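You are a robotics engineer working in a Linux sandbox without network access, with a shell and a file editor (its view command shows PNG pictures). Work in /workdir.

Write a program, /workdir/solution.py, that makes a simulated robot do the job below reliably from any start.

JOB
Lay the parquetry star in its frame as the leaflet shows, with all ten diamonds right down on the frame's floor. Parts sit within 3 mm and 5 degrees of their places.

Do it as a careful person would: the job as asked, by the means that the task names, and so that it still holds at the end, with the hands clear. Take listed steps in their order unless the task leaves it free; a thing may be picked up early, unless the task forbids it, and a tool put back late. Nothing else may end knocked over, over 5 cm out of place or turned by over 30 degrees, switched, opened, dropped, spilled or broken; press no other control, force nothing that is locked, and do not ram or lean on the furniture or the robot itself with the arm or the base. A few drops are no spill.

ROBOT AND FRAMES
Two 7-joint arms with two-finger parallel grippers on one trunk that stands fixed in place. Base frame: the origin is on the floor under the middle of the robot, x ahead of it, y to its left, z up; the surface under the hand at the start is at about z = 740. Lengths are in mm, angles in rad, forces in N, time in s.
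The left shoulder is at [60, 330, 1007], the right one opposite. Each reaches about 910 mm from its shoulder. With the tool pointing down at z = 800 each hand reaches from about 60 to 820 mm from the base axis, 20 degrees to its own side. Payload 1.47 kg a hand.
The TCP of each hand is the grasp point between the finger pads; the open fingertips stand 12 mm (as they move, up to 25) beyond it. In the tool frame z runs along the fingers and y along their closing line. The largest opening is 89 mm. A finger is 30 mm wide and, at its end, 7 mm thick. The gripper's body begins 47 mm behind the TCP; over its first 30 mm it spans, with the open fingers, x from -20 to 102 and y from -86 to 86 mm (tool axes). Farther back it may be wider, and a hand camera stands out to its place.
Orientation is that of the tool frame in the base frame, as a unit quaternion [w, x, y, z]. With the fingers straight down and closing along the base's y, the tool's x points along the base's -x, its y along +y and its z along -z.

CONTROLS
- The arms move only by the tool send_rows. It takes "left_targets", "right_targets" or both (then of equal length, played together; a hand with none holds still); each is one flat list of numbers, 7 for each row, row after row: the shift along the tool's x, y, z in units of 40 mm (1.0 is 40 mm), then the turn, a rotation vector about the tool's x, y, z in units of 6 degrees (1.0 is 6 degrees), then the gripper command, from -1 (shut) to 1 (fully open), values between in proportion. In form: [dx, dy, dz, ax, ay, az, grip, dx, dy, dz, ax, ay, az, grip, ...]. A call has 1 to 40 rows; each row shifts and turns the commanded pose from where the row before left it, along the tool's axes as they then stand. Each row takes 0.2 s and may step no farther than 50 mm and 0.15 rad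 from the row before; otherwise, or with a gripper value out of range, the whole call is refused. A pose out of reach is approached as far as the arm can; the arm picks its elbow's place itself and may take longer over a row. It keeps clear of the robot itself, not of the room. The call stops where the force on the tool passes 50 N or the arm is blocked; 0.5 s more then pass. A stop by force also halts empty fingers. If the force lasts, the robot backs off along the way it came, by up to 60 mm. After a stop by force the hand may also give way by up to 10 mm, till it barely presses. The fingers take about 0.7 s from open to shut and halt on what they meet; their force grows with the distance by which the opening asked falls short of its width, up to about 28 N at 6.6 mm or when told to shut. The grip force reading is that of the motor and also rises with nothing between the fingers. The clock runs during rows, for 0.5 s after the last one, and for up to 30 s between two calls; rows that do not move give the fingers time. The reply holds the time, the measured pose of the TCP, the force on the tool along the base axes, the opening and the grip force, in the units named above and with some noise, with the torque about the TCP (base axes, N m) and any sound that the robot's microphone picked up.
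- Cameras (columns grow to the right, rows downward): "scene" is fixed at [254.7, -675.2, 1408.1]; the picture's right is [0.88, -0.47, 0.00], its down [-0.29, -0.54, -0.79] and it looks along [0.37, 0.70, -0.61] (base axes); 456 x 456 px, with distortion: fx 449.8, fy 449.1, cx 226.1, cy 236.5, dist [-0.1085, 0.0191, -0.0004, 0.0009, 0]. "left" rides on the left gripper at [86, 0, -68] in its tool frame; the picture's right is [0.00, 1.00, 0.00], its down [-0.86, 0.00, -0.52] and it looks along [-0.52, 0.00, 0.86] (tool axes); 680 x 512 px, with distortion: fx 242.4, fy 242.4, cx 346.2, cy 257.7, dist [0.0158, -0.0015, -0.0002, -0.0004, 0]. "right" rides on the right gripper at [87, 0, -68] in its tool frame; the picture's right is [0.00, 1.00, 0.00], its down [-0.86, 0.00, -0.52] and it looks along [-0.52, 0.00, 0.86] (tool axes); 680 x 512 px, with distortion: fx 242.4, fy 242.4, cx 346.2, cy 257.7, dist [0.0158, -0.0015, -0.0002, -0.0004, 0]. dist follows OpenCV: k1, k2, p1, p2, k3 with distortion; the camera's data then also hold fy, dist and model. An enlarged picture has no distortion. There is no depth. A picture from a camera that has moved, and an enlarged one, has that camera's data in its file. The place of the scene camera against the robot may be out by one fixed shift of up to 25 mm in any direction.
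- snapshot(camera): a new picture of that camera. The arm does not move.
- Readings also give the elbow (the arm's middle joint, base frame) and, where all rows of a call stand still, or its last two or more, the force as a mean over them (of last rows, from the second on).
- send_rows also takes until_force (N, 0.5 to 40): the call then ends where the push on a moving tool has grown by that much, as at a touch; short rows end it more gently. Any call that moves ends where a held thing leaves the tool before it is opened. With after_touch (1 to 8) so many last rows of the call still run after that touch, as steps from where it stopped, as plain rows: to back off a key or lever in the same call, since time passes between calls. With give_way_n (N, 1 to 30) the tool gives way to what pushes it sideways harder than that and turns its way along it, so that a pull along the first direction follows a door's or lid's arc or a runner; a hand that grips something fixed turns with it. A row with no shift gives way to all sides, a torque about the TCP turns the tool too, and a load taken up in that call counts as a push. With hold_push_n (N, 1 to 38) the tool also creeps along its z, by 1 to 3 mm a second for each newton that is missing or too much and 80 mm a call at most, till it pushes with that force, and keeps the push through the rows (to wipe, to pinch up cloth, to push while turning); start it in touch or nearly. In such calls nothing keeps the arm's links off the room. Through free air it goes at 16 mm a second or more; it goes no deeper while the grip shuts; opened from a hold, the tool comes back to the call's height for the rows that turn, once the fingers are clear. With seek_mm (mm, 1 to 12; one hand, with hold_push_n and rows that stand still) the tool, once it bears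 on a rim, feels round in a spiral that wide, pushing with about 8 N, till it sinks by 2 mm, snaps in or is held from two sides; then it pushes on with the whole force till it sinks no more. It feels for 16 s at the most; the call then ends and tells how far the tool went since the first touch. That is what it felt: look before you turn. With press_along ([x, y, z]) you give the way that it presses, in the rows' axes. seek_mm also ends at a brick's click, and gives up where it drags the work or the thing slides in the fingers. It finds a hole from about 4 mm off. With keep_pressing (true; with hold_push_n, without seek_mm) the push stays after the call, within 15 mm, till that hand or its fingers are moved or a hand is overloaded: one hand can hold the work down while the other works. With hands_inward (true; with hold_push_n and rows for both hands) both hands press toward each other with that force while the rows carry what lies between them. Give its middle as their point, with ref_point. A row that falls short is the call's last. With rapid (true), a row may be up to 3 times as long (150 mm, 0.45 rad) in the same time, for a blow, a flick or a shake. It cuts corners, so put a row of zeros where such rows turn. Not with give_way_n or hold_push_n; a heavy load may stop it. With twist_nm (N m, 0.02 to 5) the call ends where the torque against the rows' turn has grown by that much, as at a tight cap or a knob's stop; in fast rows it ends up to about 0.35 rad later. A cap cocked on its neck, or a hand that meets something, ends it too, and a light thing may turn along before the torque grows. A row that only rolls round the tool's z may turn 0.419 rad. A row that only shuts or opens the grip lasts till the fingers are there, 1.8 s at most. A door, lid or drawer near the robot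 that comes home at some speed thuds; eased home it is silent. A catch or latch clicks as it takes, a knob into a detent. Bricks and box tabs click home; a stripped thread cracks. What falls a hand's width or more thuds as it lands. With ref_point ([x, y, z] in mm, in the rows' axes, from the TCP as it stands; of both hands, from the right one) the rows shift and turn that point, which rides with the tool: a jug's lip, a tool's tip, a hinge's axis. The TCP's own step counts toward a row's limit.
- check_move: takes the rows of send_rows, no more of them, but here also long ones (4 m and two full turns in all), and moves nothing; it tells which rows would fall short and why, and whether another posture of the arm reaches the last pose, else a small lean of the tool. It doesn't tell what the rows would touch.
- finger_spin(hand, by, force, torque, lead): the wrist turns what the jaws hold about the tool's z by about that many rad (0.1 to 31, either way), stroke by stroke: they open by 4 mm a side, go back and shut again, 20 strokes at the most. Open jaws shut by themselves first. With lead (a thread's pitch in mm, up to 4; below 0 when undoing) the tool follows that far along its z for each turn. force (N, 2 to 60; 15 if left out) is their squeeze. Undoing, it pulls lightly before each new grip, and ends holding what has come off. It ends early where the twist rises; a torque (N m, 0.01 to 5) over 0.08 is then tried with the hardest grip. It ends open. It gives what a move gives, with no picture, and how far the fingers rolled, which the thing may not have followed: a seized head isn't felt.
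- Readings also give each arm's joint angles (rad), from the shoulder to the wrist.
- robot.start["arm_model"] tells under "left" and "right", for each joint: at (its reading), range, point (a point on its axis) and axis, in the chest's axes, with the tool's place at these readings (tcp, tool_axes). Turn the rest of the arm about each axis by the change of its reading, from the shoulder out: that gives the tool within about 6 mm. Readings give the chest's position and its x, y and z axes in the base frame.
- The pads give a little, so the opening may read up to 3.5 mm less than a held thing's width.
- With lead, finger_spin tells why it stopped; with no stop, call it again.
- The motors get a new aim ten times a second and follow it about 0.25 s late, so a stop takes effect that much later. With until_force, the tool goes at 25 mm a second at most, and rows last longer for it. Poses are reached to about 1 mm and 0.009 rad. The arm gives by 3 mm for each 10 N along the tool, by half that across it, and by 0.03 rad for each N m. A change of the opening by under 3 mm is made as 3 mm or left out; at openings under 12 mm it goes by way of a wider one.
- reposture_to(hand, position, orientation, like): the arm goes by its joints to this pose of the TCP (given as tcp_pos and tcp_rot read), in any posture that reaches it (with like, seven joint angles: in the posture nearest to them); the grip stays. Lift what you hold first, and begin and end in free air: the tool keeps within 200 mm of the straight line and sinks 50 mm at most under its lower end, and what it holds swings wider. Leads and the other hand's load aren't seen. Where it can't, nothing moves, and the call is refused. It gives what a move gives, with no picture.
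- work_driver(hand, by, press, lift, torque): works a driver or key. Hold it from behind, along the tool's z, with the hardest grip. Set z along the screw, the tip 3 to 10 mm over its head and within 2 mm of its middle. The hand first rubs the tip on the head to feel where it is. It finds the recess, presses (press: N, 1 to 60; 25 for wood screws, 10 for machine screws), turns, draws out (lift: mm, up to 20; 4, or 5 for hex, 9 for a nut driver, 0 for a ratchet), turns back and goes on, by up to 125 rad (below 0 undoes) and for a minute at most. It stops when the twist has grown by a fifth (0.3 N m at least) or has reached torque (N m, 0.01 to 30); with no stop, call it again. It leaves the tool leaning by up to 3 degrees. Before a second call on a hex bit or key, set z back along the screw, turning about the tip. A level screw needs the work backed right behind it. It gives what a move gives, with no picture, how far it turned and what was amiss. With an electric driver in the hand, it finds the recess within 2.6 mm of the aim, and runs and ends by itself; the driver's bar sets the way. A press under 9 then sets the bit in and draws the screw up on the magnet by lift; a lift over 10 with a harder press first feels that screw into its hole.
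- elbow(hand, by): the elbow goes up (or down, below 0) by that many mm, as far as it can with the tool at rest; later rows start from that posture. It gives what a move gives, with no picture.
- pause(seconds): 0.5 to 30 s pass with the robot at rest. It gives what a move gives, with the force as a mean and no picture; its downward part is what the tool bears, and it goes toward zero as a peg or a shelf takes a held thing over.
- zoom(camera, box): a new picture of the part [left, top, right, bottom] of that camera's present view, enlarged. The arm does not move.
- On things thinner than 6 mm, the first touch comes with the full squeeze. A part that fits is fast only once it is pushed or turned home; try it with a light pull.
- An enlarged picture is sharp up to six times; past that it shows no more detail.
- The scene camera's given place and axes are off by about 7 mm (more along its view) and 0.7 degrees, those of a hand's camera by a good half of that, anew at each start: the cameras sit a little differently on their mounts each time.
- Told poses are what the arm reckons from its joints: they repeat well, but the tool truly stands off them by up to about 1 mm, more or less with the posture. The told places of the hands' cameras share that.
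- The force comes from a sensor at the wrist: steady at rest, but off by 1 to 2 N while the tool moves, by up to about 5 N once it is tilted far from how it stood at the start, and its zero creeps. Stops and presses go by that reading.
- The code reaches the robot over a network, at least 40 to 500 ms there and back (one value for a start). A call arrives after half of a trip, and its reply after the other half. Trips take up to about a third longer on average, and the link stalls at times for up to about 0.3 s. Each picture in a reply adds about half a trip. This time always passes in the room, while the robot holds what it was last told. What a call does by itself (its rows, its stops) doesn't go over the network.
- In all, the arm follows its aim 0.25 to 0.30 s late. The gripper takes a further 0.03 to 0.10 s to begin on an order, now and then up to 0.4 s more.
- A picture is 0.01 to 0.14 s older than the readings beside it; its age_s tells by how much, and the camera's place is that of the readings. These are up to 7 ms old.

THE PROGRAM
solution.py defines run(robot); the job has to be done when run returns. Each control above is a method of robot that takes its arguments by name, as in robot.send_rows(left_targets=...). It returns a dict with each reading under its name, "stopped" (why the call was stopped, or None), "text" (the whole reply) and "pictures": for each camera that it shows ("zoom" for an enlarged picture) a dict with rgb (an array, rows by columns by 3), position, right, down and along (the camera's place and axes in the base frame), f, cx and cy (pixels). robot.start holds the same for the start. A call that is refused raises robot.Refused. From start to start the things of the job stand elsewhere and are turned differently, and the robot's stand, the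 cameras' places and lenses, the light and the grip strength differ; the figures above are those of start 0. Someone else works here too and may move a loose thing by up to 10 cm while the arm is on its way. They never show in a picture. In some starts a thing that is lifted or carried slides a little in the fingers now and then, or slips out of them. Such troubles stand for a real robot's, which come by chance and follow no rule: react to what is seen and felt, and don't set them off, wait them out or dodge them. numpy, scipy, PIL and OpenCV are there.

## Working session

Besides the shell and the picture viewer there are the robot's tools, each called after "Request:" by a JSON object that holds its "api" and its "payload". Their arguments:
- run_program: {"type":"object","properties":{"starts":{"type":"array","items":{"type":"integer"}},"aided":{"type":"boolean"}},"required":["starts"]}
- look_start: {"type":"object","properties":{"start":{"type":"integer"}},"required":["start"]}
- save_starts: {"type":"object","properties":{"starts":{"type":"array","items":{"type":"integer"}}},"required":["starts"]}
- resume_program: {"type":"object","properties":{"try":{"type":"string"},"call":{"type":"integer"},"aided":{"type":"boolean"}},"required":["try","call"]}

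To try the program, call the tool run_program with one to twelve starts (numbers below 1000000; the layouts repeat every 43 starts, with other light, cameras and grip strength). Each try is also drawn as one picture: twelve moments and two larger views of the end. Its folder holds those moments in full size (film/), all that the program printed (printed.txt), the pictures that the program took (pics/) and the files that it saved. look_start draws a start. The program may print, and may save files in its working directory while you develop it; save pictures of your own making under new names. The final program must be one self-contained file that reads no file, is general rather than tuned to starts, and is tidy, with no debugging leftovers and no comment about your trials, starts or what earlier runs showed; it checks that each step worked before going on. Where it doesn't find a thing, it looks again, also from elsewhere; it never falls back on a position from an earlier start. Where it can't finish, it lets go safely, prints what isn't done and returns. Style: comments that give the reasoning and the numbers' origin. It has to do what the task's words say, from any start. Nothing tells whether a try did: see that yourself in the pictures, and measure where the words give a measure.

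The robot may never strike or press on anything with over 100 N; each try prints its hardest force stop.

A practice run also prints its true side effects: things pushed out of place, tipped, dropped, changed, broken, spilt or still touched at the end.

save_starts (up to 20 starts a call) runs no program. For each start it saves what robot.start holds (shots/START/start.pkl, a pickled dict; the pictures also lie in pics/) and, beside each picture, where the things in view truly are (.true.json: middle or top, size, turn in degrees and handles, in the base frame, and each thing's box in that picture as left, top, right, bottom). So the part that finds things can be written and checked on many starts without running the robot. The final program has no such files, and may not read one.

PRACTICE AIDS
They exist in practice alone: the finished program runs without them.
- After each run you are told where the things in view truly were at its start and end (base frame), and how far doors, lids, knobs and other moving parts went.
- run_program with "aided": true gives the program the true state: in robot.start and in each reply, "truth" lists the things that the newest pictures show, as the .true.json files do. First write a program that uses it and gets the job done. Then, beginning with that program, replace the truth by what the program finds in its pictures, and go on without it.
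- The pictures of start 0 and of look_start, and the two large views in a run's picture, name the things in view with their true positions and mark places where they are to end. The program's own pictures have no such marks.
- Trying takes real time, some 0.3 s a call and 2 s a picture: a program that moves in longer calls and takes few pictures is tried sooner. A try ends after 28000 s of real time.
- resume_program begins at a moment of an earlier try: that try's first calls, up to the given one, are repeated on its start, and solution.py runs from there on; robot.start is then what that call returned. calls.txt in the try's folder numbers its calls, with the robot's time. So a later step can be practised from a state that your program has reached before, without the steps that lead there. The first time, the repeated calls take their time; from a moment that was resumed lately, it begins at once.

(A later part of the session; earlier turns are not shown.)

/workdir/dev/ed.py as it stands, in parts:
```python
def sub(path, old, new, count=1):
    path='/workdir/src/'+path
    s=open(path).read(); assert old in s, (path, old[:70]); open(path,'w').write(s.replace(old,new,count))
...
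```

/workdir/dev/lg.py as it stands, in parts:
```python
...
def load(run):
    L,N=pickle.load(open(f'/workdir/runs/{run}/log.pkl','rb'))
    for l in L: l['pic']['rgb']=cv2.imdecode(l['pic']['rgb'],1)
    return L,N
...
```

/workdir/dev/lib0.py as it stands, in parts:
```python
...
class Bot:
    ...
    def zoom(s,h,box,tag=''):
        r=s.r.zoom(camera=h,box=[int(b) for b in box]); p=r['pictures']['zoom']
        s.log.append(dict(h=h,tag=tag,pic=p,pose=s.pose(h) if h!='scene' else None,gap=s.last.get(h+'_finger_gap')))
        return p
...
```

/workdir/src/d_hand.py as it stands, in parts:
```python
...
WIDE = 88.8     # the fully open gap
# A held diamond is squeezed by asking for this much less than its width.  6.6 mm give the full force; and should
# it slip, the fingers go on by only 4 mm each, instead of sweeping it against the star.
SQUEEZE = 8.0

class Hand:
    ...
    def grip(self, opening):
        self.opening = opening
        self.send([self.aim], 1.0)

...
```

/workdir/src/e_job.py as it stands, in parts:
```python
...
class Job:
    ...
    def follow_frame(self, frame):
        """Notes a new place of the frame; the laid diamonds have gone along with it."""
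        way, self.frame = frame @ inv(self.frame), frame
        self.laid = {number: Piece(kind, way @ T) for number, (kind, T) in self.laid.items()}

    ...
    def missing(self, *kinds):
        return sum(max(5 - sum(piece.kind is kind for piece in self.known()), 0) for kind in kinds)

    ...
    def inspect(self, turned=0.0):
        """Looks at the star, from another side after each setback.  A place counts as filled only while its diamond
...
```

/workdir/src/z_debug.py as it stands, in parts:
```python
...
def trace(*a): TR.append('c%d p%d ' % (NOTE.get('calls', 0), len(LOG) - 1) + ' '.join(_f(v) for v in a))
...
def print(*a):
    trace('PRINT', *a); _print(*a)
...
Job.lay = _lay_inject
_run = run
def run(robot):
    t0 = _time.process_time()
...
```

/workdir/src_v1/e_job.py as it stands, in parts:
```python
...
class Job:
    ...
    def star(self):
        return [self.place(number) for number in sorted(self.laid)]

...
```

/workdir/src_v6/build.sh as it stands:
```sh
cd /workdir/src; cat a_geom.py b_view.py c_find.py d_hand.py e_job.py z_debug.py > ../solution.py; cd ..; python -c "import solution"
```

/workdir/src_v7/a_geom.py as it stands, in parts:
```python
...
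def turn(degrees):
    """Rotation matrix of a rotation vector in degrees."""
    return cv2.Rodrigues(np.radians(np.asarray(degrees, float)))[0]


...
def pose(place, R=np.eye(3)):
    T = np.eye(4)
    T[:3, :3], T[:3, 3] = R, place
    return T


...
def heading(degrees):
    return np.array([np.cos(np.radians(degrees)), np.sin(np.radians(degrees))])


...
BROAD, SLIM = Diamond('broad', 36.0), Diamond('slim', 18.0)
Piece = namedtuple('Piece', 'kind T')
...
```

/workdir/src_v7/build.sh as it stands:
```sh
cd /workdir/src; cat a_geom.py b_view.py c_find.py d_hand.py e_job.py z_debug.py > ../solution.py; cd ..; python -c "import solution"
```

Request:
{"api": "run_program", "payload": {"starts": [4759,590,4532,4378,6924]}}

```text
start 4759: the program ran to its end; ended at 672 s after 330 calls; force stops 0; side effects: none; picture: runs/040_start4759/film.png
truly, at the start (base frame, mm): broad diamond middle [517.0, 221.0, 750.0], turned -81.0 degrees; broad diamond middle [517.0, 371.0, 750.0], turned -73.0 degrees; broad diamond middle [625.0, 234.0, 750.0], turned -90.0 degrees; broad diamond middle [720.0, 230.0, 750.0], turned -99.0 degrees; broad diamond middle [654.0, 386.0, 750.0], turned -56.0 degrees; slim diamond middle [502.0, -134.0, 750.0], turned -61.0 degrees; slim diamond middle [429.0, -214.0, 750.0], turned -82.0 degrees; slim diamond middle [615.0, -147.0, 750.0], turned -100.0 degrees; slim diamond middle [720.0, -130.0, 750.0], turned -99.0 degrees; slim diamond middle [694.0, -249.0, 750.0], turned -51.0 degrees; brass finial middle [488.0, 590.0, 895.0], turned -180.0 degrees; top rail middle [600.0, 590.0, 868.0], turned 180.0 degrees; spindle middle [534.0, 590.0, 816.0], turned -180.0 degrees; spindle middle [578.0, 590.0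, 816.0], turned 180.0 degrees; spindle middle [622.0, 590.0, 816.0], turned 180.0 degrees; brass finial middle [712.0, 590.0, 895.0], turned -180.0 degrees
truly, at the end (base frame, mm): broad diamond middle [553.0, 74.0, 761.0], turned -126.0 degrees; broad diamond middle [553.0, 27.0, 761.0], turned -54.0 degrees; broad diamond middle [625.0, 50.0, 761.0], turned -90.0 degrees; broad diamond middle [597.0, 11.0, 761.0], turned 18.0 degrees; broad diamond middle [598.0, 88.0, 761.0], turned -18.0 degrees; slim diamond middle [565.0, 112.0, 761.0], turned -72.0 degrees; slim diamond middle [639.0, 88.0, 761.0], turned -144.0 degrees; slim diamond middle [521.0, 50.0, 761.0], turned 0.0 degrees; slim diamond middle [564.0, -12.0, 761.0], turned -108.0 degrees; slim diamond middle [638.0, 12.0, 761.0], turned -36.0 degrees; drawer front middle [535.0, -365.0, 808.0], turned 0.0 degrees; brass finial middle [488.0, 590.0, 895.0], turned -180.0 degrees; divider middle [595.0, -365.0, 800.0], turned 0.0 degrees; spindle middle [534.0, 590.0, 816.0], turned -180.0 degrees; divider middle [645.0, -365.0, 800.0], turned 0.0 degrees; slotted block middle [620.0, -365.0, 755.0], turned 0.0 degrees
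Trying again: the diamond slipped out of the fingers
Trying again: the diamond slipped out of the fingers
The star is laid.

start 590: the program ran to its end; ended at 578 s after 308 calls; force stops 0; side effects: none; picture: runs/040_start590/film.png
truly, at the start (base frame, mm): broad diamond middle [498.0, 195.0, 750.0], turned -94.0 degrees; broad diamond middle [529.0, 303.0, 750.0], turned -87.0 degrees; broad diamond middle [613.0, 201.0, 750.0], turned -100.0 degrees; broad diamond middle [717.0, 194.0, 750.0], turned -92.0 degrees; broad diamond middle [661.0, 289.0, 750.0], turned -94.0 degrees; slim diamond middle [503.0, -203.0, 750.0], turned -74.0 degrees; slim diamond middle [608.0, -291.0, 750.0], turned -117.0 degrees; slim diamond middle [625.0, -228.0, 750.0], turned -86.0 degrees; slim diamond middle [676.0, -161.0, 750.0], turned -81.0 degrees; slim diamond middle [720.0, -275.0, 750.0], turned -83.0 degrees; brass finial middle [488.0, 540.0, 895.0], turned -180.0 degrees; drawer front middle [535.0, -415.0, 808.0], turned 0.0 degrees; ten-sided frame middle [585.0, 0.0, 752.0], turned -90.0 degrees; top rail middle [600.0, 540.0, 868.0], turned 180.0 degrees; divider middle [595.0, -415.0, 800.0], turned 0.0 degrees; spindle middle [534.0, 540.0, 816.0], turned -180.0 degrees
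truly, at the end (base frame, mm): broad diamond middle [625.0, 0.0, 761.0], turned -90.0 degrees; broad diamond middle [597.0, 38.0, 761.0], turned -18.0 degrees; broad diamond middle [552.0, 24.0, 761.0], turned -126.0 degrees; broad diamond middle [597.0, -38.0, 761.0], turned 17.0 degrees; broad diamond middle [552.0, -23.0, 761.0], turned -55.0 degrees; slim diamond middle [639.0, 38.0, 761.0], turned -144.0 degrees; slim diamond middle [564.0, -62.0, 761.0], turned -108.0 degrees; slim diamond middle [520.0, 1.0, 761.0], turned -1.0 degrees; slim diamond middle [565.0, 62.0, 761.0], turned -72.0 degrees; slim diamond middle [637.0, -39.0, 761.0], turned 143.0 degrees; brass finial middle [488.0, 540.0, 895.0], turned -180.0 degrees; drawer front middle [535.0, -415.0, 808.0], turned 0.0 degrees; spindle middle [534.0, 540.0, 816.0], turned -180.0 degrees; divider middle [595.0, -415.0, 800.0], turned 0.0 degrees; top rail middle [600.0, 540.0, 868.0], turned 180.0 degrees; spindle middle [578.0, 540.0, 816.0], turned 180.0 degrees
Trying again: the fingers did not close on the sides of the diamond
The star is laid.

start 4532: the program ran to its end; ended at 488 s after 294 calls; force stops 0; side effects: none; picture: runs/040_start4532/film.png
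truly, at the start (base frame, mm): broad diamond middle [520.0, 181.0, 750.0], turned -87.0 degrees; broad diamond middle [440.0, 291.0, 750.0], turned -70.0 degrees; broad diamond middle [576.0, 280.0, 750.0], turned -86.0 degrees; broad diamond middle [716.0, 178.0, 750.0], turned -94.0 degrees; broad diamond middle [688.0, 285.0, 750.0], turned -107.0 degrees; slim diamond middle [524.0, -163.0, 750.0], turned -85.0 degrees; slim diamond middle [445.0, -248.0, 750.0], turned -122.0 degrees; slim diamond middle [617.0, -268.0, 750.0], turned -88.0 degrees; slim diamond middle [715.0, -183.0, 750.0], turned -105.0 degrees; slim diamond middle [715.0, -293.0, 750.0], turned 27.0 degrees; brass finial middle [488.0, 540.0, 895.0], turned -180.0 degrees; ten-sided frame middle [585.0, 0.0, 752.0], turned -90.0 degrees; drawer front middle [535.0, -415.0, 808.0], turned 0.0 degrees; top rail middle [600.0, 540.0, 868.0], turned 180.0 degrees; spindle middle [534.0, 540.0, 816.0], turned -180.0 degrees; divider middle [595.0, -415.0, 800.0], turned 0.0 degrees
truly, at the end (base frame, mm): broad diamond middle [625.0, 0.0, 761.0], turned -90.0 degrees; broad diamond middle [598.0, 38.0, 761.0], turned -18.0 degrees; broad diamond middle [553.0, -24.0, 761.0], turned -54.0 degrees; broad diamond middle [598.0, -39.0, 761.0], turned 18.0 degrees; broad diamond middle [553.0, 24.0, 761.0], turned -126.0 degrees; slim diamond middle [565.0, 62.0, 761.0], turned -72.0 degrees; slim diamond middle [638.0, 39.0, 761.0], turned -144.0 degrees; slim diamond middle [520.0, 0.0, 761.0], turned 0.0 degrees; slim diamond middle [565.0, -62.0, 761.0], turned -108.0 degrees; slim diamond middle [638.0, -39.0, 761.0], turned -36.0 degrees; brass finial middle [488.0, 540.0, 895.0],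 turned -180.0 degrees; drawer front middle [535.0, -415.0, 808.0], turned 0.0 degrees; spindle middle [534.0, 540.0, 816.0], turned -180.0 degrees; divider middle [595.0, -415.0, 800.0], turned 0.0 degrees; top rail middle [600.0, 540.0, 868.0], turned 180.0 degrees; spindle middle [578.0, 540.0, 816.0], turned 180.0 degrees
The star is laid.

start 4378: the program ran to its end; ended at 555 s after 327 calls; force stops 0; side effects: none; picture: runs/040_start4378/film.png
truly, at the start (base frame, mm): broad diamond middle [474.0, 219.0, 750.0], turned -160.0 degrees; broad diamond middle [496.0, 347.0, 750.0], turned -58.0 degrees; broad diamond middle [610.0, 328.0, 750.0], turned -112.0 degrees; broad diamond middle [677.0, 225.0, 750.0], turned -110.0 degrees; broad diamond middle [716.0, 319.0, 750.0], turned -89.0 degrees; slim diamond middle [492.0, -116.0, 750.0], turned -77.0 degrees; slim diamond middle [514.0, -227.0, 750.0], turned -82.0 degrees; slim diamond middle [625.0, -178.0, 750.0], turned -86.0 degrees; slim diamond middle [670.0, -124.0, 750.0], turned -94.0 degrees; slim diamond middle [664.0, -239.0, 750.0], turned -64.0 degrees; drawer front middle [535.0, -365.0, 808.0], turned 0.0 degrees; divider middle [595.0, -365.0, 800.0], turned 0.0 degrees; ten-sided frame middle [585.0, 50.0, 752.0], turned -90.0 degrees; divider middle [645.0, -365.0, 800.0], turned 0.0 degrees; slotted block middle [620.0, -365.0, 755.0], turned 0.0 degrees; drawer back middle [695.0, -365.0, 808.0], turned 0.0 degrees
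truly, at the end (base frame, mm): broad diamond middle [553.0, 26.0, 761.0], turned 126.0 degrees; broad diamond middle [598.0, 88.0, 761.0], turned -18.0 degrees; broad diamond middle [553.0, 74.0, 761.0], turned -126.0 degrees; broad diamond middle [626.0, 50.0, 761.0], turned -90.0 degrees; broad diamond middle [598.0, 12.0, 761.0], turned 18.0 degrees; slim diamond middle [638.0, 89.0, 761.0], turned -144.0 degrees; slim diamond middle [520.0, 50.0, 761.0], turned -1.0 degrees; slim diamond middle [566.0, 113.0, 761.0], turned -73.0 degrees; slim diamond middle [566.0, -12.0, 761.0], turned -108.0 degrees; slim diamond middle [638.0, 12.0, 761.0], turned -36.0 degrees; drawer front middle [535.0, -365.0, 808.0], turned 0.0 degrees; brass finial middle [488.0, 590.0, 895.0], turned -180.0 degrees; divider middle [595.0, -365.0, 800.0], turned 0.0 degrees; spindle middle [534.0, 590.0, 816.0], turned -180.0 degrees; divider middle [645.0, -365.0, 800.0], turned 0.0 degrees; top rail middle [600.0, 590.0, 868.0], turned 180.0 degrees
Trying again: the fingers did not close on the sides of the diamond
Trying again: the diamond slipped out of the fingers
The star is laid.

start 6924: the program ran to its end; ended at 662 s after 354 calls; force stops 0; side effects: none; picture: runs/040_start6924/film.png
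truly, at the start (base frame, mm): broad diamond middle [501.0, 167.0, 750.0], turned -71.0 degrees; broad diamond middle [541.0, 307.0, 750.0], turned -77.0 degrees; broad diamond middle [618.0, 218.0, 750.0], turned -85.0 degrees; broad diamond middle [725.0, 177.0, 750.0], turned -99.0 degrees; broad diamond middle [679.0, 325.0, 750.0], turned -86.0 degrees; slim diamond middle [485.0, -160.0, 750.0], turned -91.0 degrees; slim diamond middle [402.0, -285.0, 750.0], turned -172.0 degrees; slim diamond middle [562.0, -265.0, 750.0], turned -49.0 degrees; slim diamond middle [677.0, -182.0, 750.0], turned -96.0 degrees; slim diamond middle [701.0, -250.0, 750.0], turned -79.0 degrees; drawer front middle [535.0, -415.0, 808.0], turned 0.0 degrees; divider middle [595.0, -415.0, 800.0], turned 0.0 degrees; brass finial middle [488.0, 540.0, 895.0], turned -180.0 degrees; ten-sided frame middle [585.0, 0.0, 752.0], turned -90.0 degrees; divider middle [645.0, -415.0, 800.0], turned 0.0 degrees; slotted block middle [620.0, -415.0, 755.0], turned 0.0 degrees
truly, at the end (base frame, mm): broad diamond middle [626.0, 0.0, 761.0], turned -90.0 degrees; broad diamond middle [597.0, -38.0, 761.0], turned -162.0 degrees; broad diamond middle [553.0, -23.0, 761.0], turned -54.0 degrees; broad diamond middle [553.0, 24.0, 761.0], turned -126.0 degrees; broad diamond middle [598.0, 38.0, 761.0], turned -18.0 degrees; slim diamond middle [638.0, 38.0, 761.0], turned -144.0 degrees; slim diamond middle [520.0, 0.0, 761.0], turned -180.0 degrees; slim diamond middle [639.0, -38.0, 761.0], turned -36.0 degrees; slim diamond middle [565.0, -62.0, 761.0], turned -109.0 degrees; slim diamond middle [565.0, 62.0, 761.0], turned -72.0 degrees; brass finial middle [488.0, 540.0, 895.0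], turned -180.0 degrees; drawer front middle [535.0, -415.0, 808.0], turned 0.0 degrees; divider middle [595.0, -415.0, 800.0], turned 0.0 degrees; spindle middle [534.0, 540.0, 816.0], turned -180.0 degrees; top rail middle [600.0, 540.0, 868.0], turned 180.0 degrees; spindle middle [578.0, 540.0, 816.0], turned 180.0 degrees
Trying again: the diamond slipped out of the fingers
Trying again: the diamond slipped out of the fingers
Trying again: the diamond slipped out of the fingers
The star is laid.
```

```bash
cd /workdir && for d in runs/040_*; do echo == $d; grep -n -B3 -A1 "PRINT Trying" $d/trace.txt | grep -v confirm | cut -c1-190; python - $d <<'EOF'
import pickle,sys,numpy as np
LOG,N=pickle.load(open(sys.argv[1]+'/log.pkl','rb'))
g=N['gaps']
for k in ('broad','slim'):
    a=np.array([(x[2],x[3],x[4]) for x in g if x[1]==k]); print(k,'asked',a[0,0].round(1),'gap pct',np.percentile(a[:,1],[0,5,50,95,100]).round(1),'force',np.percentile(a[:,2],[0,5,50,95,100]).round(1))
print([ (x[0],round(x[2],1),x[3],x[4],x[5]) for x in g if x[3]<x[2]+6])
EOF
done
```

```text
== runs/040_start4378
31-c33 p8 way 1 28.39 24.83
33-c38 p9 gripped 38.80 [0.5 -0.6 -0.3 0.3 0.3 0.2] 9.00
34:c39 p9 PRINT Trying again: the fingers did not close on the sides of the diamond
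35-c42 p9 OFF [0.6 -1.8 -3.9 -0.0 0.1 -0.3]
--
125-c170 p24 gripped 47.20 [0.2 -0.1 0.2 -0.1 -0.2 0.1] 6.50
126-c171 p24 STOPPED stopped in row 5 (left hand): the held thing left the tool; the commanded pose is now the measured one
127:c171 p24 PRINT Trying again: the diamond slipped out of the fingers
128-c172 p24 way 1 45.92 37.78
broad asked 39.0 gap pct [38.8 47.2 47.2 47.2 47.2] force [ 0.  19.7 20.3 20.9 21.5]
slim asked 20.8 gap pct [28.8 28.8 28.8 28.8 28.8] force [18.7 19.  20.2 21.2 21.4]
[(171, np.float64(39.0), 38.8, 0.0, 'stopped in row 5 (left hand): the held thing left the tool; the commanded pose is now the measured one')]
== runs/040_start4532
broad asked 39.0 gap pct [46.7 46.7 47.1 47.1 47.1] force [26.7 27.1 27.5 27.9 28. ]
slim asked 20.8 gap pct [28.9 28.9 28.9 28.9 28.9] force [26.9 27.  27.4 27.9 27.9]
[]
== runs/040_start4759
156-c217 p30 gripped 28.80 [-0.5 0.5 -0.2 0.3 -0.0 -0.2] 6.50
157-c218 p30 way 1 123.37 111.66
158-c219 p30 STOPPED stopped in row 5 (right hand): the held thing left the tool; the commanded pose is now the measured one
159:c219 p30 PRINT Trying again: the diamond slipped out of the fingers
160-c219 p30 way 1 59.27 50.51
--
255-c259 p37 gripped 28.80 [-0.1 0.7 0.6 0.4 -0.1 -0.1] 6.00
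256-c260 p37 way 1 50.50 45.00
257-c261 p37 STOPPED stopped in row 5 (right hand): the held thing left the tool; the commanded pose is now the measured one
258:c261 p37 PRINT Trying again: the diamond slipped out of the fingers
259-c261 p37 way 1 59.27 50.51
broad asked 39.0 gap pct [46.8 46.8 47.2 47.2 47.2] force [21.6 21.8 22.  22.6 22.6]
slim asked 20.8 gap pct [19.9 28.8 28.8 28.8 28.8] force [ 0.  21.6 22.1 22.6 22.8]
[(219, np.float64(20.8), 19.9, 0.0, 'stopped in row 5 (right hand): the held thing left the tool; the commanded pose is now the measured one'), (261, np.float64(20.8), 20.8, 0.0, 'stopped in row 5 (right hand): the held thing left the tool; the commanded pose is now the measured one')]
== runs/040_start590
43-c57 p11 way 1 245.30 27.03
45-c63 p12 gripped 38.80 [0.1 0.0 0.7 -0.2 -0.2 -0.3] 9.00
46:c64 p12 PRINT Trying again: the fingers did not close on the sides of the diamond
47-c65 p12 way 1 219.13 43.01
broad asked 39.0 gap pct [46.8 46.8 47.2 47.2 47.2] force [26.9 27.  27.4 27.8 28. ]
slim asked 20.8 gap pct [28.8 28.8 28.8 28.8 28.8] force [26.8 27.  27.4 27.9 28.1]
[]
== runs/040_start6924
65-c68 p12 gripped 46.80 [1.0 0.1 0.2 -0.2 0.1 0.2] 9.00
66-c69 p12 way 1 110.80 56.31
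67-c70 p12 STOPPED stopped in row 6 (left hand): the held thing left the tool; the commanded pose is now the measured one
68:c70 p12 PRINT Trying again: the diamond slipped out of the fingers
69-c71 p12 way 1 161.75 51.78
--
224-c226 p30 gripped 28.80 [-1.3 0.7 0.5 0.1 0.4 -0.1] 6.50
225-c228 p30 way 1 79.28 15.93
226-c229 p30 STOPPED stopped in row 12 (right hand): the held thing left the tool; the commanded pose is now the measured one
227:c229 p30 PRINT Trying again: the diamond slipped out of the fingers
228-c229 p30 way 1 87.15 34.70
--
266-c263 p36 gripped 28.80 [0.8 -0.1 0.5 0.0 0.1 0.3] 6.50
267-c264 p36 STOPPED stopped in row 5 (right hand): the held thing left the tool; the commanded pose is now the measured one
268:c264 p36 PRINT Trying again: the diamond slipped out of the fingers
269-c264 p36 way 3 312.14 52.78
broad asked 39.0 gap pct [38.7 46.8 47.1 47.1 47.1] force [ 0.  26.9 27.4 28.  28.1]
slim asked 20.8 gap pct [20.7 28.8 28.8 28.8 28.8] force [ 0.  26.9 27.4 27.9 27.9]
[(70, np.float64(39.0), 38.7, 0.0, 'stopped in row 6 (left hand): the held thing left the tool; the commanded pose is now the measured one'), (229, np.float64(20.8), 20.7, 0.0, 'stopped in row 12 (right hand): the held thing left the tool; the commanded pose is now the measured one'), (264, np.float64(20.8), 20.7, 0.0, 'stopped in row 5 (right hand): the held thing left the tool; the commanded pose is now the measured one')]
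```

```bash
cd /workdir && grep -n gripped runs/040_start4378/trace.txt | head -3; cat > solution.py <<'EOF'
def run(robot):
    s = robot.start
    print(s['left_finger_gap'], s['left_grip_force'])
    for g in (2 * 39 / 88.8 - 1, 2 * 33 / 88.8 - 1, -1):
        r = robot.send_rows(left_targets=[0, 0, 0, 0, 0, 0, g] * 5)
        print(g, r['left_finger_gap'], r['left_grip_force'])
EOF
```

```text
33:c38 p9 gripped 38.80 [0.5 -0.6 -0.3 0.3 0.3 0.2] 9.00
55:c52 p11 gripped 47.20 [0.3 2.0 0.6 0.1 0.1 -0.1] 9.00
75:c94 p15 gripped 47.20 [1.6 0.8 0.4 -0.4 -0.1 -0.2] 9.00
```

Request:
{"api": "resume_program", "payload": {"try": "040_start4378", "call": 52}}

```text
start 4378: the program ran to its end; ended at 105 s after 3 calls; force stops 0; side effects: star broad is still touched; picture: runs/041_start4378/film.png
truly, at the start (base frame, mm): broad diamond middle [474.0, 219.0, 750.0], turned -160.0 degrees; broad diamond middle [496.0, 347.0, 750.0], turned -58.0 degrees; broad diamond middle [610.0, 328.0, 750.0], turned -112.0 degrees; broad diamond middle [677.0, 225.0, 750.0], turned -110.0 degrees; broad diamond middle [716.0, 319.0, 750.0], turned -89.0 degrees; slim diamond middle [492.0, -116.0, 750.0], turned -77.0 degrees; slim diamond middle [514.0, -227.0, 750.0], turned -82.0 degrees; slim diamond middle [625.0, -178.0, 750.0], turned -86.0 degrees; slim diamond middle [670.0, -124.0, 750.0], turned -94.0 degrees; slim diamond middle [664.0, -239.0, 750.0], turned -64.0 degrees; drawer front middle [535.0, -365.0, 808.0], turned 0.0 degrees; divider middle [595.0, -365.0, 800.0], turned 0.0 degrees; ten-sided frame middle [585.0, 50.0, 752.0], turned -90.0 degrees; divider middle [645.0, -365.0, 800.0], turned 0.0 degrees; slotted block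 middle [620.0, -365.0, 755.0], turned 0.0 degrees; drawer back middle [695.0, -365.0, 808.0], turned 0.0 degrees
truly, at the end (base frame, mm): broad diamond middle [466.0, 284.0, 750.0], turned -158.0 degrees; broad diamond middle [496.0, 347.0, 750.0], turned -58.0 degrees; broad diamond middle [610.0, 328.0, 750.0], turned -112.0 degrees; broad diamond middle [676.0, 227.0, 750.0], turned -110.0 degrees; broad diamond middle [716.0, 319.0, 750.0], turned -89.0 degrees; slim diamond middle [492.0, -116.0, 750.0], turned -77.0 degrees; slim diamond middle [514.0, -227.0, 750.0], turned -82.0 degrees; slim diamond middle [625.0, -178.0, 750.0], turned -86.0 degrees; slim diamond middle [670.0, -124.0, 750.0], turned -94.0 degrees; slim diamond middle [664.0, -239.0, 750.0], turned -64.0 degrees; ten-sided frame middle [585.0, 50.0, 752.0], turned -90.0 degrees; parquetry leaflet middle [889.0, 210.0, 873.0], turned -90.0 degrees; drawer front middle [535.0, -365.0, 808.0], turned 0.0 degrees; divider middle [595.0, -365.0, 800.0], turned 0.0 degrees; spindle middle [666.0, 590.0, 816.0], turned 180.0 degrees; spindle middle [622.0, 590.0, 816.0], turned 180.0 degrees
47.2 20.3
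-0.1216216216216216 47.2 19.8
-0.2567567567567567 47.2 27.5
-1 47.2 27.2
```

```bash
cd /workdir && cat > solution.py <<'EOF'
def run(robot):
    s = robot.start
    print(s['text'][:700])
    robot.zoom(camera='right', box=[166, 125, 526, 396])
EOF
```

```text
(no output)
```

Request:
{"api": "resume_program", "payload": {"try": "039_start4759", "call": 297}}

```text
start 4759: the program ran to its end; ended at 575 s after 1 calls; force stops 0; side effects: star slim is still touched; picture: runs/042_start4759/film.png
truly, at the start (base frame, mm): broad diamond middle [517.0, 221.0, 750.0], turned -81.0 degrees; broad diamond middle [517.0, 371.0, 750.0], turned -73.0 degrees; broad diamond middle [625.0, 234.0, 750.0], turned -90.0 degrees; broad diamond middle [720.0, 230.0, 750.0], turned -99.0 degrees; broad diamond middle [654.0, 386.0, 750.0], turned -56.0 degrees; slim diamond middle [502.0, -134.0, 750.0], turned -61.0 degrees; slim diamond middle [429.0, -214.0, 750.0], turned -82.0 degrees; slim diamond middle [615.0, -147.0, 750.0], turned -100.0 degrees; slim diamond middle [720.0, -130.0, 750.0], turned -99.0 degrees; slim diamond middle [694.0, -249.0, 750.0], turned -51.0 degrees; brass finial middle [488.0, 590.0, 895.0], turned -180.0 degrees; top rail middle [600.0, 590.0, 868.0], turned 180.0 degrees; spindle middle [534.0, 590.0, 816.0], turned -180.0 degrees; spindle middle [578.0, 590.0, 816.0], turned 180.0 degrees; spindle middle [622.0, 590.0, 816.0], turned 180.0 degrees; brass finial middle [712.0, 590.0, 895.0], turned -180.0 degrees
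truly, at the end (base frame, mm): broad diamond middle [553.0, 26.0, 761.0], turned -54.0 degrees; broad diamond middle [553.0, 74.0, 761.0], turned -126.0 degrees; broad diamond middle [626.0, 50.0, 761.0], turned -90.0 degrees; broad diamond middle [598.0, 11.0, 761.0], turned 19.0 degrees; broad diamond middle [598.0, 88.0, 761.0], turned -18.0 degrees; slim diamond middle [638.0, 89.0, 761.0], turned -144.0 degrees; slim diamond middle [565.0, 112.0, 761.0], turned -72.0 degrees; slim diamond middle [520.0, 49.0, 761.0], turned -1.0 degrees; slim diamond middle [565.0, -17.0, 775.0], turned -109.0 degrees; slim diamond middle [694.0, -249.0, 750.0], turned -51.0 degrees; ten-sided frame middle [585.0, 50.0, 752.0], turned -90.0 degrees; brass finial middle [488.0, 590.0, 895.0], turned -180.0 degrees; drawer front middle [535.0, -365.0, 808.0], turned 0.0 degrees; divider middle [595.0, -365.0, 800.0], turned 0.0 degrees; slotted block middle [620.0, -365.0, 755.0], turned 0.0 degrees; divider middle [645.0, -365.0, 800.0], turned 0.0 degrees
time_s: 574.7
left_tcp_pos: [339.7, 350.9, 1009.9]
left_tcp_rot: [0.002, -0.259, 0.966, -0.002]
left_force: [0.1, -0.2, 0.0]
left_moment: [0.06, 0.03, 0.0]
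left_finger_gap: 88.8
left_grip_force: 0.0
left_joint angles: [0.136, -0.707, -0.164, 2.515, -0.106, 1.325, -2.581]
left_elbow: [-87.9, 359.0, 1263.0]
right_tcp_pos: [562.6, -15.8, 805.4]
right_tcp_rot: [0.069, 0.309, 0.948, -0.021]
right_force: [0.6, 0.0, 0.3]
right_moment: [0.01, 0.12, 0.01]
right_finger_gap: 28.8
right_grip_force: 27.9
right_joint angles: [0.208, 0.625, 0.457, 1.737, -0.536, 0.848, -1.567]
right_elbow: [259.9, -264.1, 1217.1]
right joints allow a turn about the tool's z of: [5.585, -1.745]
chest position: [-0.3, 0.1, 1
```

Request:
{"api": "resume_program", "payload": {"try": "039_start4759", "call": 298}}

```text
start 4759: the program ran to its end; ended at 577 s after 1 calls; force stops 0; side effects: star slim is still touched; picture: runs/043_start4759/film.png
truly, at the start (base frame, mm): broad diamond middle [517.0, 221.0, 750.0], turned -81.0 degrees; broad diamond middle [517.0, 371.0, 750.0], turned -73.0 degrees; broad diamond middle [625.0, 234.0, 750.0], turned -90.0 degrees; broad diamond middle [720.0, 230.0, 750.0], turned -99.0 degrees; broad diamond middle [654.0, 386.0, 750.0], turned -56.0 degrees; slim diamond middle [502.0, -134.0, 750.0], turned -61.0 degrees; slim diamond middle [429.0, -214.0, 750.0], turned -82.0 degrees; slim diamond middle [615.0, -147.0, 750.0], turned -100.0 degrees; slim diamond middle [720.0, -130.0, 750.0], turned -99.0 degrees; slim diamond middle [694.0, -249.0, 750.0], turned -51.0 degrees; brass finial middle [488.0, 590.0, 895.0], turned -180.0 degrees; top rail middle [600.0, 590.0, 868.0], turned 180.0 degrees; spindle middle [534.0, 590.0, 816.0], turned -180.0 degrees; spindle middle [578.0, 590.0, 816.0], turned 180.0 degrees; spindle middle [622.0, 590.0, 816.0], turned 180.0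 degrees; brass finial middle [712.0, 590.0, 895.0], turned -180.0 degrees
truly, at the end (base frame, mm): broad diamond middle [553.0, 26.0, 761.0], turned -54.0 degrees; broad diamond middle [553.0, 74.0, 761.0], turned -126.0 degrees; broad diamond middle [626.0, 50.0, 761.0], turned -90.0 degrees; broad diamond middle [598.0, 11.0, 761.0], turned 19.0 degrees; broad diamond middle [598.0, 88.0, 761.0], turned -18.0 degrees; slim diamond middle [638.0, 89.0, 761.0], turned -144.0 degrees; slim diamond middle [565.0, 112.0, 761.0], turned -72.0 degrees; slim diamond middle [520.0, 49.0, 761.0], turned -1.0 degrees; slim diamond middle [565.0, -14.0, 775.0], turned -109.0 degrees; slim diamond middle [694.0, -249.0, 750.0], turned -51.0 degrees; ten-sided frame middle [585.0, 50.0, 752.0], turned -90.0 degrees; brass finial middle [488.0, 590.0, 895.0], turned -180.0 degrees; drawer front middle [535.0, -365.0, 808.0], turned 0.0 degrees; divider middle [595.0, -365.0, 800.0], turned 0.0 degrees; slotted block middle [620.0, -365.0, 755.0], turned 0.0 degrees; divider middle [645.0, -365.0, 800.0], turned 0.0 degrees
time_s: 576.2
left_tcp_pos: [339.7, 350.9, 1010.0]
left_tcp_rot: [0.002, -0.259, 0.966, -0.002]
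left_force: [0.1, -0.2, 0.0]
left_moment: [0.05, 0.03, 0.0]
left_finger_gap: 88.8
left_grip_force: 0.0
left_joint angles: [0.136, -0.707, -0.164, 2.515, -0.106, 1.325, -2.581]
left_elbow: [-87.9, 359.0, 1263.0]
right_tcp_pos: [563.0, -12.2, 805.2]
right_tcp_rot: [0.069, 0.309, 0.948, -0.021]
right_force: [0.5, -0.7, -0.1]
right_moment: [0.08, 0.09, 0.01]
right_finger_gap: 28.8
right_grip_force: 27.9
right_joint angles: [0.215, 0.632, 0.457, 1.726, -0.538, 0.853, -1.564]
right_elbow: [260.9, -262.1, 1216.1]
right joints allow a turn about the tool's z of: [5.411, -1.745]
chest position: [-0.3, 0.1,
```

```bash
cd /workdir && cat > solution.py <<'EOF'
ASK = 0.0
def run(robot):
    g = lambda w: 2 * w / 88.8 - 1
    robot.send_rows(right_targets=[0, 0, 0, 0, 0, 0, g(36)] * 2)
    robot.send_rows(right_targets=[0, 0, -1.5 / 40, 0, 0, 0, g(36)] * 1)
    r = robot.send_rows(right_targets=[0, 0, 0, 0, 0, 0, g(ASK)] * 5)
    print(r['right_finger_gap'], r['right_force'], r['right_tcp_pos'])
EOF
```

```text
(no output)
```

Request:
{"api": "resume_program", "payload": {"try": "039_start4759", "call": 298}}

```text
start 4759: the program ran to its end; ended at 581 s after 3 calls; force stops 0; side effects: none; picture: runs/044_start4759/film.png
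truly, at the start (base frame, mm): broad diamond middle [517.0, 221.0, 750.0], turned -81.0 degrees; broad diamond middle [517.0, 371.0, 750.0], turned -73.0 degrees; broad diamond middle [625.0, 234.0, 750.0], turned -90.0 degrees; broad diamond middle [720.0, 230.0, 750.0], turned -99.0 degrees; broad diamond middle [654.0, 386.0, 750.0], turned -56.0 degrees; slim diamond middle [502.0, -134.0, 750.0], turned -61.0 degrees; slim diamond middle [429.0, -214.0, 750.0], turned -82.0 degrees; slim diamond middle [615.0, -147.0, 750.0], turned -100.0 degrees; slim diamond middle [720.0, -130.0, 750.0], turned -99.0 degrees; slim diamond middle [694.0, -249.0, 750.0], turned -51.0 degrees; brass finial middle [488.0, 590.0, 895.0], turned -180.0 degrees; top rail middle [600.0, 590.0, 868.0], turned 180.0 degrees; spindle middle [534.0, 590.0, 816.0], turned -180.0 degrees; spindle middle [578.0, 590.0, 816.0], turned 180.0 degrees; spindle middle [622.0, 590.0, 816.0], turned 180.0 degrees; brass finial middle [712.0, 590.0, 895.0], turned -180.0 degrees
truly, at the end (base frame, mm): broad diamond middle [553.0, 26.0, 761.0], turned -54.0 degrees; broad diamond middle [553.0, 74.0, 761.0], turned -126.0 degrees; broad diamond middle [626.0, 50.0, 761.0], turned -90.0 degrees; broad diamond middle [598.0, 12.0, 761.0], turned 19.0 degrees; broad diamond middle [598.0, 88.0, 761.0], turned -18.0 degrees; slim diamond middle [638.0, 89.0, 761.0], turned -144.0 degrees; slim diamond middle [565.0, 112.0, 761.0], turned -72.0 degrees; slim diamond middle [520.0, 49.0, 761.0], turned -1.0 degrees; slim diamond middle [565.0, -12.0, 761.0], turned -108.0 degrees; slim diamond middle [694.0, -249.0, 750.0], turned -51.0 degrees; ten-sided frame middle [585.0, 50.0, 752.0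], turned -90.0 degrees; brass finial middle [488.0, 590.0, 895.0], turned -180.0 degrees; drawer front middle [535.0, -365.0, 808.0], turned 0.0 degrees; divider middle [595.0, -365.0, 800.0], turned 0.0 degrees; slotted block middle [620.0, -365.0, 755.0], turned 0.0 degrees; divider middle [645.0, -365.0, 800.0], turned 0.0 degrees
0.0 [0.6, -0.8, 0.1] [562.9, -12.1, 807.0]
```

Request:
{"api": "resume_program", "payload": {"try": "039_start4759", "call": 297}}

```text
start 4759: the program ran to its end; ended at 580 s after 3 calls; force stops 0; side effects: none; picture: runs/045_start4759/film.png
truly, at the start (base frame, mm): broad diamond middle [517.0, 221.0, 750.0], turned -81.0 degrees; broad diamond middle [517.0, 371.0, 750.0], turned -73.0 degrees; broad diamond middle [625.0, 234.0, 750.0], turned -90.0 degrees; broad diamond middle [720.0, 230.0, 750.0], turned -99.0 degrees; broad diamond middle [654.0, 386.0, 750.0], turned -56.0 degrees; slim diamond middle [502.0, -134.0, 750.0], turned -61.0 degrees; slim diamond middle [429.0, -214.0, 750.0], turned -82.0 degrees; slim diamond middle [615.0, -147.0, 750.0], turned -100.0 degrees; slim diamond middle [720.0, -130.0, 750.0], turned -99.0 degrees; slim diamond middle [694.0, -249.0, 750.0], turned -51.0 degrees; brass finial middle [488.0, 590.0, 895.0], turned -180.0 degrees; top rail middle [600.0, 590.0, 868.0], turned 180.0 degrees; spindle middle [534.0, 590.0, 816.0], turned -180.0 degrees; spindle middle [578.0, 590.0, 816.0], turned 180.0 degrees; spindle middle [622.0, 590.0, 816.0], turned 180.0 degrees; brass finial middle [712.0, 590.0, 895.0], turned -180.0 degrees
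truly, at the end (base frame, mm): broad diamond middle [555.0, 29.0, 761.0], turned -54.0 degrees; broad diamond middle [555.0, 77.0, 761.0], turned -126.0 degrees; broad diamond middle [628.0, 54.0, 761.0], turned -90.0 degrees; broad diamond middle [602.0, 15.0, 761.0], turned 18.0 degrees; broad diamond middle [599.0, 91.0, 761.0], turned -18.0 degrees; slim diamond middle [640.0, 92.0, 761.0], turned -143.0 degrees; slim diamond middle [567.0, 115.0, 761.0], turned -72.0 degrees; slim diamond middle [522.0, 51.0, 761.0], turned 0.0 degrees; slim diamond middle [570.0, -11.0, 767.0], turned -110.0 degrees; slim diamond middle [694.0, -249.0, 750.0], turned -51.0 degrees; ten-sided frame middle [587.0, 52.0, 752.0], turned -89.0 degrees; brass finial middle [488.0, 590.0, 895.0], turned -180.0 degrees; drawer front middle [535.0, -365.0, 808.0], turned 0.0 degrees; divider middle [595.0, -365.0, 800.0], turned 0.0 degrees; slotted block middle [620.0, -365.0, 755.0], turned 0.0 degrees; divider middle [645.0, -365.0, 800.0], turned 0.0 degrees
0.0 [0.5, -0.5, 0.1] [561.2, -15.0, 807.0]
```

```bash
cd /workdir && sed -i 's/^ASK = 0.0/ASK = 20.8/' solution.py && head -1 solution.py
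```

```text
ASK = 20.8
```

Request:
{"api": "resume_program", "payload": {"try": "039_start4759", "call": 297}}

```text
start 4759: the program ran to its end; ended at 579 s after 3 calls; force stops 0; side effects: none; picture: runs/046_start4759/film.png
truly, at the start (base frame, mm): broad diamond middle [517.0, 221.0, 750.0], turned -81.0 degrees; broad diamond middle [517.0, 371.0, 750.0], turned -73.0 degrees; broad diamond middle [625.0, 234.0, 750.0], turned -90.0 degrees; broad diamond middle [720.0, 230.0, 750.0], turned -99.0 degrees; broad diamond middle [654.0, 386.0, 750.0], turned -56.0 degrees; slim diamond middle [502.0, -134.0, 750.0], turned -61.0 degrees; slim diamond middle [429.0, -214.0, 750.0], turned -82.0 degrees; slim diamond middle [615.0, -147.0, 750.0], turned -100.0 degrees; slim diamond middle [720.0, -130.0, 750.0], turned -99.0 degrees; slim diamond middle [694.0, -249.0, 750.0], turned -51.0 degrees; brass finial middle [488.0, 590.0, 895.0], turned -180.0 degrees; top rail middle [600.0, 590.0, 868.0], turned 180.0 degrees; spindle middle [534.0, 590.0, 816.0], turned -180.0 degrees; spindle middle [578.0, 590.0, 816.0], turned 180.0 degrees; spindle middle [622.0, 590.0, 816.0], turned 180.0 degrees; brass finial middle [712.0, 590.0, 895.0], turned -180.0 degrees
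truly, at the end (base frame, mm): broad diamond middle [553.0, 26.0, 761.0], turned -54.0 degrees; broad diamond middle [553.0, 74.0, 761.0], turned -126.0 degrees; broad diamond middle [626.0, 50.0, 761.0], turned -90.0 degrees; broad diamond middle [598.0, 11.0, 761.0], turned 18.0 degrees; broad diamond middle [598.0, 88.0, 761.0], turned -18.0 degrees; slim diamond middle [638.0, 89.0, 761.0], turned -144.0 degrees; slim diamond middle [565.0, 112.0, 761.0], turned -72.0 degrees; slim diamond middle [520.0, 49.0, 761.0], turned -1.0 degrees; slim diamond middle [566.0, -14.0, 771.0], turned -108.0 degrees; slim diamond middle [694.0, -249.0, 750.0], turned -51.0 degrees; ten-sided frame middle [585.0, 50.0, 752.0], turned -90.0 degrees; brass finial middle [488.0, 590.0, 895.0], turned -180.0 degrees; drawer front middle [535.0, -365.0, 808.0], turned 0.0 degrees; divider middle [595.0, -365.0, 800.0], turned 0.0 degrees; slotted block middle [620.0, -365.0, 755.0], turned 0.0 degrees; divider middle [645.0, -365.0, 800.0], turned 0.0 degrees
20.8 [0.0, -0.5, 0.3] [561.2, -15.0, 807.0]
```

```bash
cd /workdir && PYTHONPATH=dev python - <<'EOF'
from ed import sub
sub('d_hand.py','''# A held diamond is squeezed by asking for this much less than its width.  6.6 mm give the full force; and should
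# it slip, the fingers go on by only 4 mm each, instead of sweeping it against the star.
''','''# A diamond is held by asking for this much less than its width, a little more than the 6.6 mm that the task gives for
# a full grip.  Should it slip, the fingers then go on by only 4 mm each; shutting, they would shove it and the frame.
''')
sub('z_debug.py','''_run = run
''','''MIND = False
_press = Job.press
def _press_mind(self, piece, number):
    """Rehearses wrong ideas: a frame that has moved, and a filled place taken for empty."""
    _press(self, piece, number)
    if MIND and number in self.laid and ('m', number) not in NOTE['done']:
        NOTE['done'].add(('m', number))
        if number in (2, 7) and not self.missing(BROAD, SLIM):
            kind = self.laid.pop(number).kind
            self.loose.append(Piece(kind, pose(self.frame[:3, 3] + [230, 118, -4], turn([63, 0, 0]))))
            trace('MIND forget', number)
        if number in (4, 6):
            self.follow_frame(pose([*7 * heading(NOTE['rng'].uniform(0, 360)), 0]) @ self.frame)
            trace('MIND shift', number); self.inspect()
Job.press = _press_mind
_run = run
''')
EOF
sh src/build.sh && sed -i 's/^MIND = False/MIND = True/' solution.py && grep -n "^MIND\|^INJECT" solution.py
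```

```text
1669:INJECT = 0.0; MODES = ['near', 'near', 'low', 'far', 'far', 'tumble']
1729:MIND = True
```

Request:
{"api": "run_program", "payload": {"starts": [4462,1609,2023]}}

```text
start 4462: the program ran to its end; ended at 760 s after 437 calls; force stops 0; side effects: none; picture: runs/047_start4462/film.png
truly, at the start (base frame, mm): broad diamond middle [523.0, 90.0, 750.0], turned -91.0 degrees; broad diamond middle [600.0, 227.0, 750.0], turned -86.0 degrees; broad diamond middle [626.0, 140.0, 750.0], turned -91.0 degrees; broad diamond middle [728.0, 80.0, 750.0], turned -108.0 degrees; broad diamond middle [725.0, 168.0, 750.0], turned -90.0 degrees; slim diamond middle [397.0, -157.0, 750.0], turned -77.0 degrees; slim diamond middle [508.0, -405.0, 750.0], turned -122.0 degrees; slim diamond middle [600.0, -318.0, 750.0], turned -76.0 degrees; slim diamond middle [715.0, -272.0, 750.0], turned -103.0 degrees; slim diamond middle [705.0, -364.0, 750.0], turned 153.0 degrees; brass finial middle [488.0, 440.0, 895.0], turned -180.0 degrees; top rail middle [600.0, 440.0, 868.0], turned 180.0 degrees; spindle middle [534.0, 440.0, 816.0], turned -180.0 degrees; spindle middle [578.0, 440.0, 816.0], turned 180.0 degrees; ten-sided frame middle [585.0, -100.0, 752.0], turned -90.0 degrees; spindle middle [622.0, 440.0, 816.0], turned 180.0 degrees
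truly, at the end (base frame, mm): broad diamond middle [625.0, -100.0, 761.0], turned -90.0 degrees; broad diamond middle [553.0, -77.0, 761.0], turned -126.0 degrees; broad diamond middle [598.0, -62.0, 761.0], turned -18.0 degrees; broad diamond middle [552.0, -124.0, 761.0], turned -54.0 degrees; broad diamond middle [597.0, -138.0, 761.0], turned 18.0 degrees; slim diamond middle [520.0, -100.0, 761.0], turned 0.0 degrees; slim diamond middle [638.0, -62.0, 761.0], turned -144.0 degrees; slim diamond middle [565.0, -39.0, 761.0], turned -72.0 degrees; slim diamond middle [638.0, -138.0, 761.0], turned 144.0 degrees; slim diamond middle [565.0, -162.0, 761.0], turned -108.0 degrees; brass finial middle [488.0, 440.0, 895.0], turned -180.0 degrees; spindle middle [534.0, 440.0, 816.0], turned -180.0 degrees; top rail middle [600.0, 440.0, 868.0], turned 180.0 degrees; spindle middle [578.0, 440.0, 816.0], turned 180.0 degrees; drawer front middle [535.0, -515.0, 808.0], turned 0.0 degrees; spindle middle [622.0, 440.0, 816.0], turned 180.0 degrees
Trying again: the diamond does not go into its place
Trying again: the diamond slipped out of the fingers
Trying again: the diamond slipped out of the fingers
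Trying again: the diamond does not go into its place
The star is laid.

start 1609: the program ran to its end; ended at 807 s after 439 calls; force stops 0; side effects: none; picture: runs/047_start1609/film.png
truly, at the start (base frame, mm): broad diamond middle [530.0, 230.0, 750.0], turned -82.0 degrees; broad diamond middle [398.0, 304.0, 750.0], turned 131.0 degrees; broad diamond middle [598.0, 326.0, 750.0], turned -108.0 degrees; broad diamond middle [692.0, 234.0, 750.0], turned -89.0 degrees; broad diamond middle [718.0, 357.0, 750.0], turned -82.0 degrees; slim diamond middle [438.0, -130.0, 750.0], turned -45.0 degrees; slim diamond middle [582.0, -261.0, 750.0], turned 97.0 degrees; slim diamond middle [616.0, -117.0, 750.0], turned -85.0 degrees; slim diamond middle [720.0, -130.0, 750.0], turned -99.0 degrees; slim diamond middle [705.0, -228.0, 750.0], turned -85.0 degrees; ten-sided frame middle [585.0, 50.0, 752.0], turned -90.0 degrees; brass finial middle [488.0, 590.0, 895.0], turned -180.0 degrees; spindle middle [534.0, 590.0, 816.0], turned -180.0 degrees; top rail middle [600.0, 590.0, 868.0], turned 180.0 degrees; drawer front middle [535.0, -365.0, 808.0], turned 0.0 degrees; spindle middle [578.0, 590.0, 816.0], turned 180.0 degrees
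truly, at the end (base frame, mm): broad diamond middle [598.0, 88.0, 761.0], turned -18.0 degrees; broad diamond middle [552.0, 27.0, 761.0], turned 126.0 degrees; broad diamond middle [553.0, 74.0, 761.0], turned -126.0 degrees; broad diamond middle [626.0, 50.0, 761.0], turned -90.0 degrees; broad diamond middle [598.0, 12.0, 761.0], turned 18.0 degrees; slim diamond middle [639.0, 88.0, 761.0], turned 36.0 degrees; slim diamond middle [638.0, 12.0, 761.0], turned 144.0 degrees; slim diamond middle [566.0, 112.0, 761.0], turned -72.0 degrees; slim diamond middle [565.0, -12.0, 761.0], turned -109.0 degrees; slim diamond middle [520.0, 50.0, 761.0], turned 179.0 degrees; drawer front middle [535.0, -365.0, 808.0], turned 0.0 degrees; brass finial middle [488.0, 590.0, 895.0], turned -180.0 degrees; divider middle [595.0, -365.0, 800.0], turned 0.0 degrees; spindle middle [534.0, 590.0, 816.0], turned -180.0 degrees; divider middle [645.0, -365.0, 800.0], turned 0.0 degrees; slotted block middle [620.0, -365.0, 755.0], turned 0.0 degrees
Trying again: the diamond does not go into its place
Trying again: the diamond does not go into its place
The star is laid.

start 2023: the program ran to its end; ended at 856 s after 469 calls; force stops 0; side effects: none; picture: runs/047_start2023/film.png
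truly, at the start (base frame, mm): broad diamond middle [473.0, 123.0, 750.0], turned -83.0 degrees; broad diamond middle [424.0, 231.0, 750.0], turned -121.0 degrees; broad diamond middle [581.0, 147.0, 750.0], turned -105.0 degrees; broad diamond middle [712.0, 133.0, 750.0], turned -100.0 degrees; broad diamond middle [683.0, 259.0, 750.0], turned -114.0 degrees; slim diamond middle [495.0, -235.0, 750.0], turned -83.0 degrees; slim diamond middle [502.0, -320.0, 750.0], turned -108.0 degrees; slim diamond middle [625.0, -278.0, 750.0], turned -86.0 degrees; slim diamond middle [685.0, -224.0, 750.0], turned -104.0 degrees; slim diamond middle [682.0, -369.0, 750.0], turned -102.0 degrees; brass finial middle [488.0, 490.0, 895.0], turned -180.0 degrees; ten-sided frame middle [585.0, -50.0, 752.0], turned -90.0 degrees; spindle middle [534.0, 490.0, 816.0], turned -180.0 degrees; top rail middle [600.0, 490.0, 868.0], turned 180.0 degrees; spindle middle [578.0, 490.0, 816.0], turned 180.0 degrees; drawer front middle [535.0, -465.0, 808.0], turned 0.0 degrees
truly, at the end (base frame, mm): broad diamond middle [598.0, -12.0, 761.0], turned -18.0 degrees; broad diamond middle [625.0, -50.0, 761.0], turned -90.0 degrees; broad diamond middle [553.0, -26.0, 761.0], turned -126.0 degrees; broad diamond middle [597.0, -88.0, 761.0], turned 18.0 degrees; broad diamond middle [552.0, -73.0, 761.0], turned -54.0 degrees; slim diamond middle [565.0, -112.0, 761.0], turned 71.0 degrees; slim diamond middle [638.0, -12.0, 761.0], turned -144.0 degrees; slim diamond middle [566.0, 13.0, 761.0], turned -73.0 degrees; slim diamond middle [520.0, -50.0, 761.0], turned 180.0 degrees; slim diamond middle [637.0, -89.0, 761.0], turned 144.0 degrees; brass finial middle [488.0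, 490.0, 895.0], turned -180.0 degrees; spindle middle [534.0, 490.0, 816.0], turned -180.0 degrees; drawer front middle [535.0, -465.0, 808.0], turned 0.0 degrees; top rail middle [600.0, 490.0, 868.0], turned 180.0 degrees; spindle middle [578.0, 490.0, 816.0], turned 180.0 degrees; divider middle [595.0, -465.0, 800.0], turned 0.0 degrees
Trying again: the fingers did not close on the sides of the diamond
Trying again: the diamond does not go into its place
Trying again: the diamond slipped out of the fingers
Trying again: the diamond does not go into its place
The star is laid.
```

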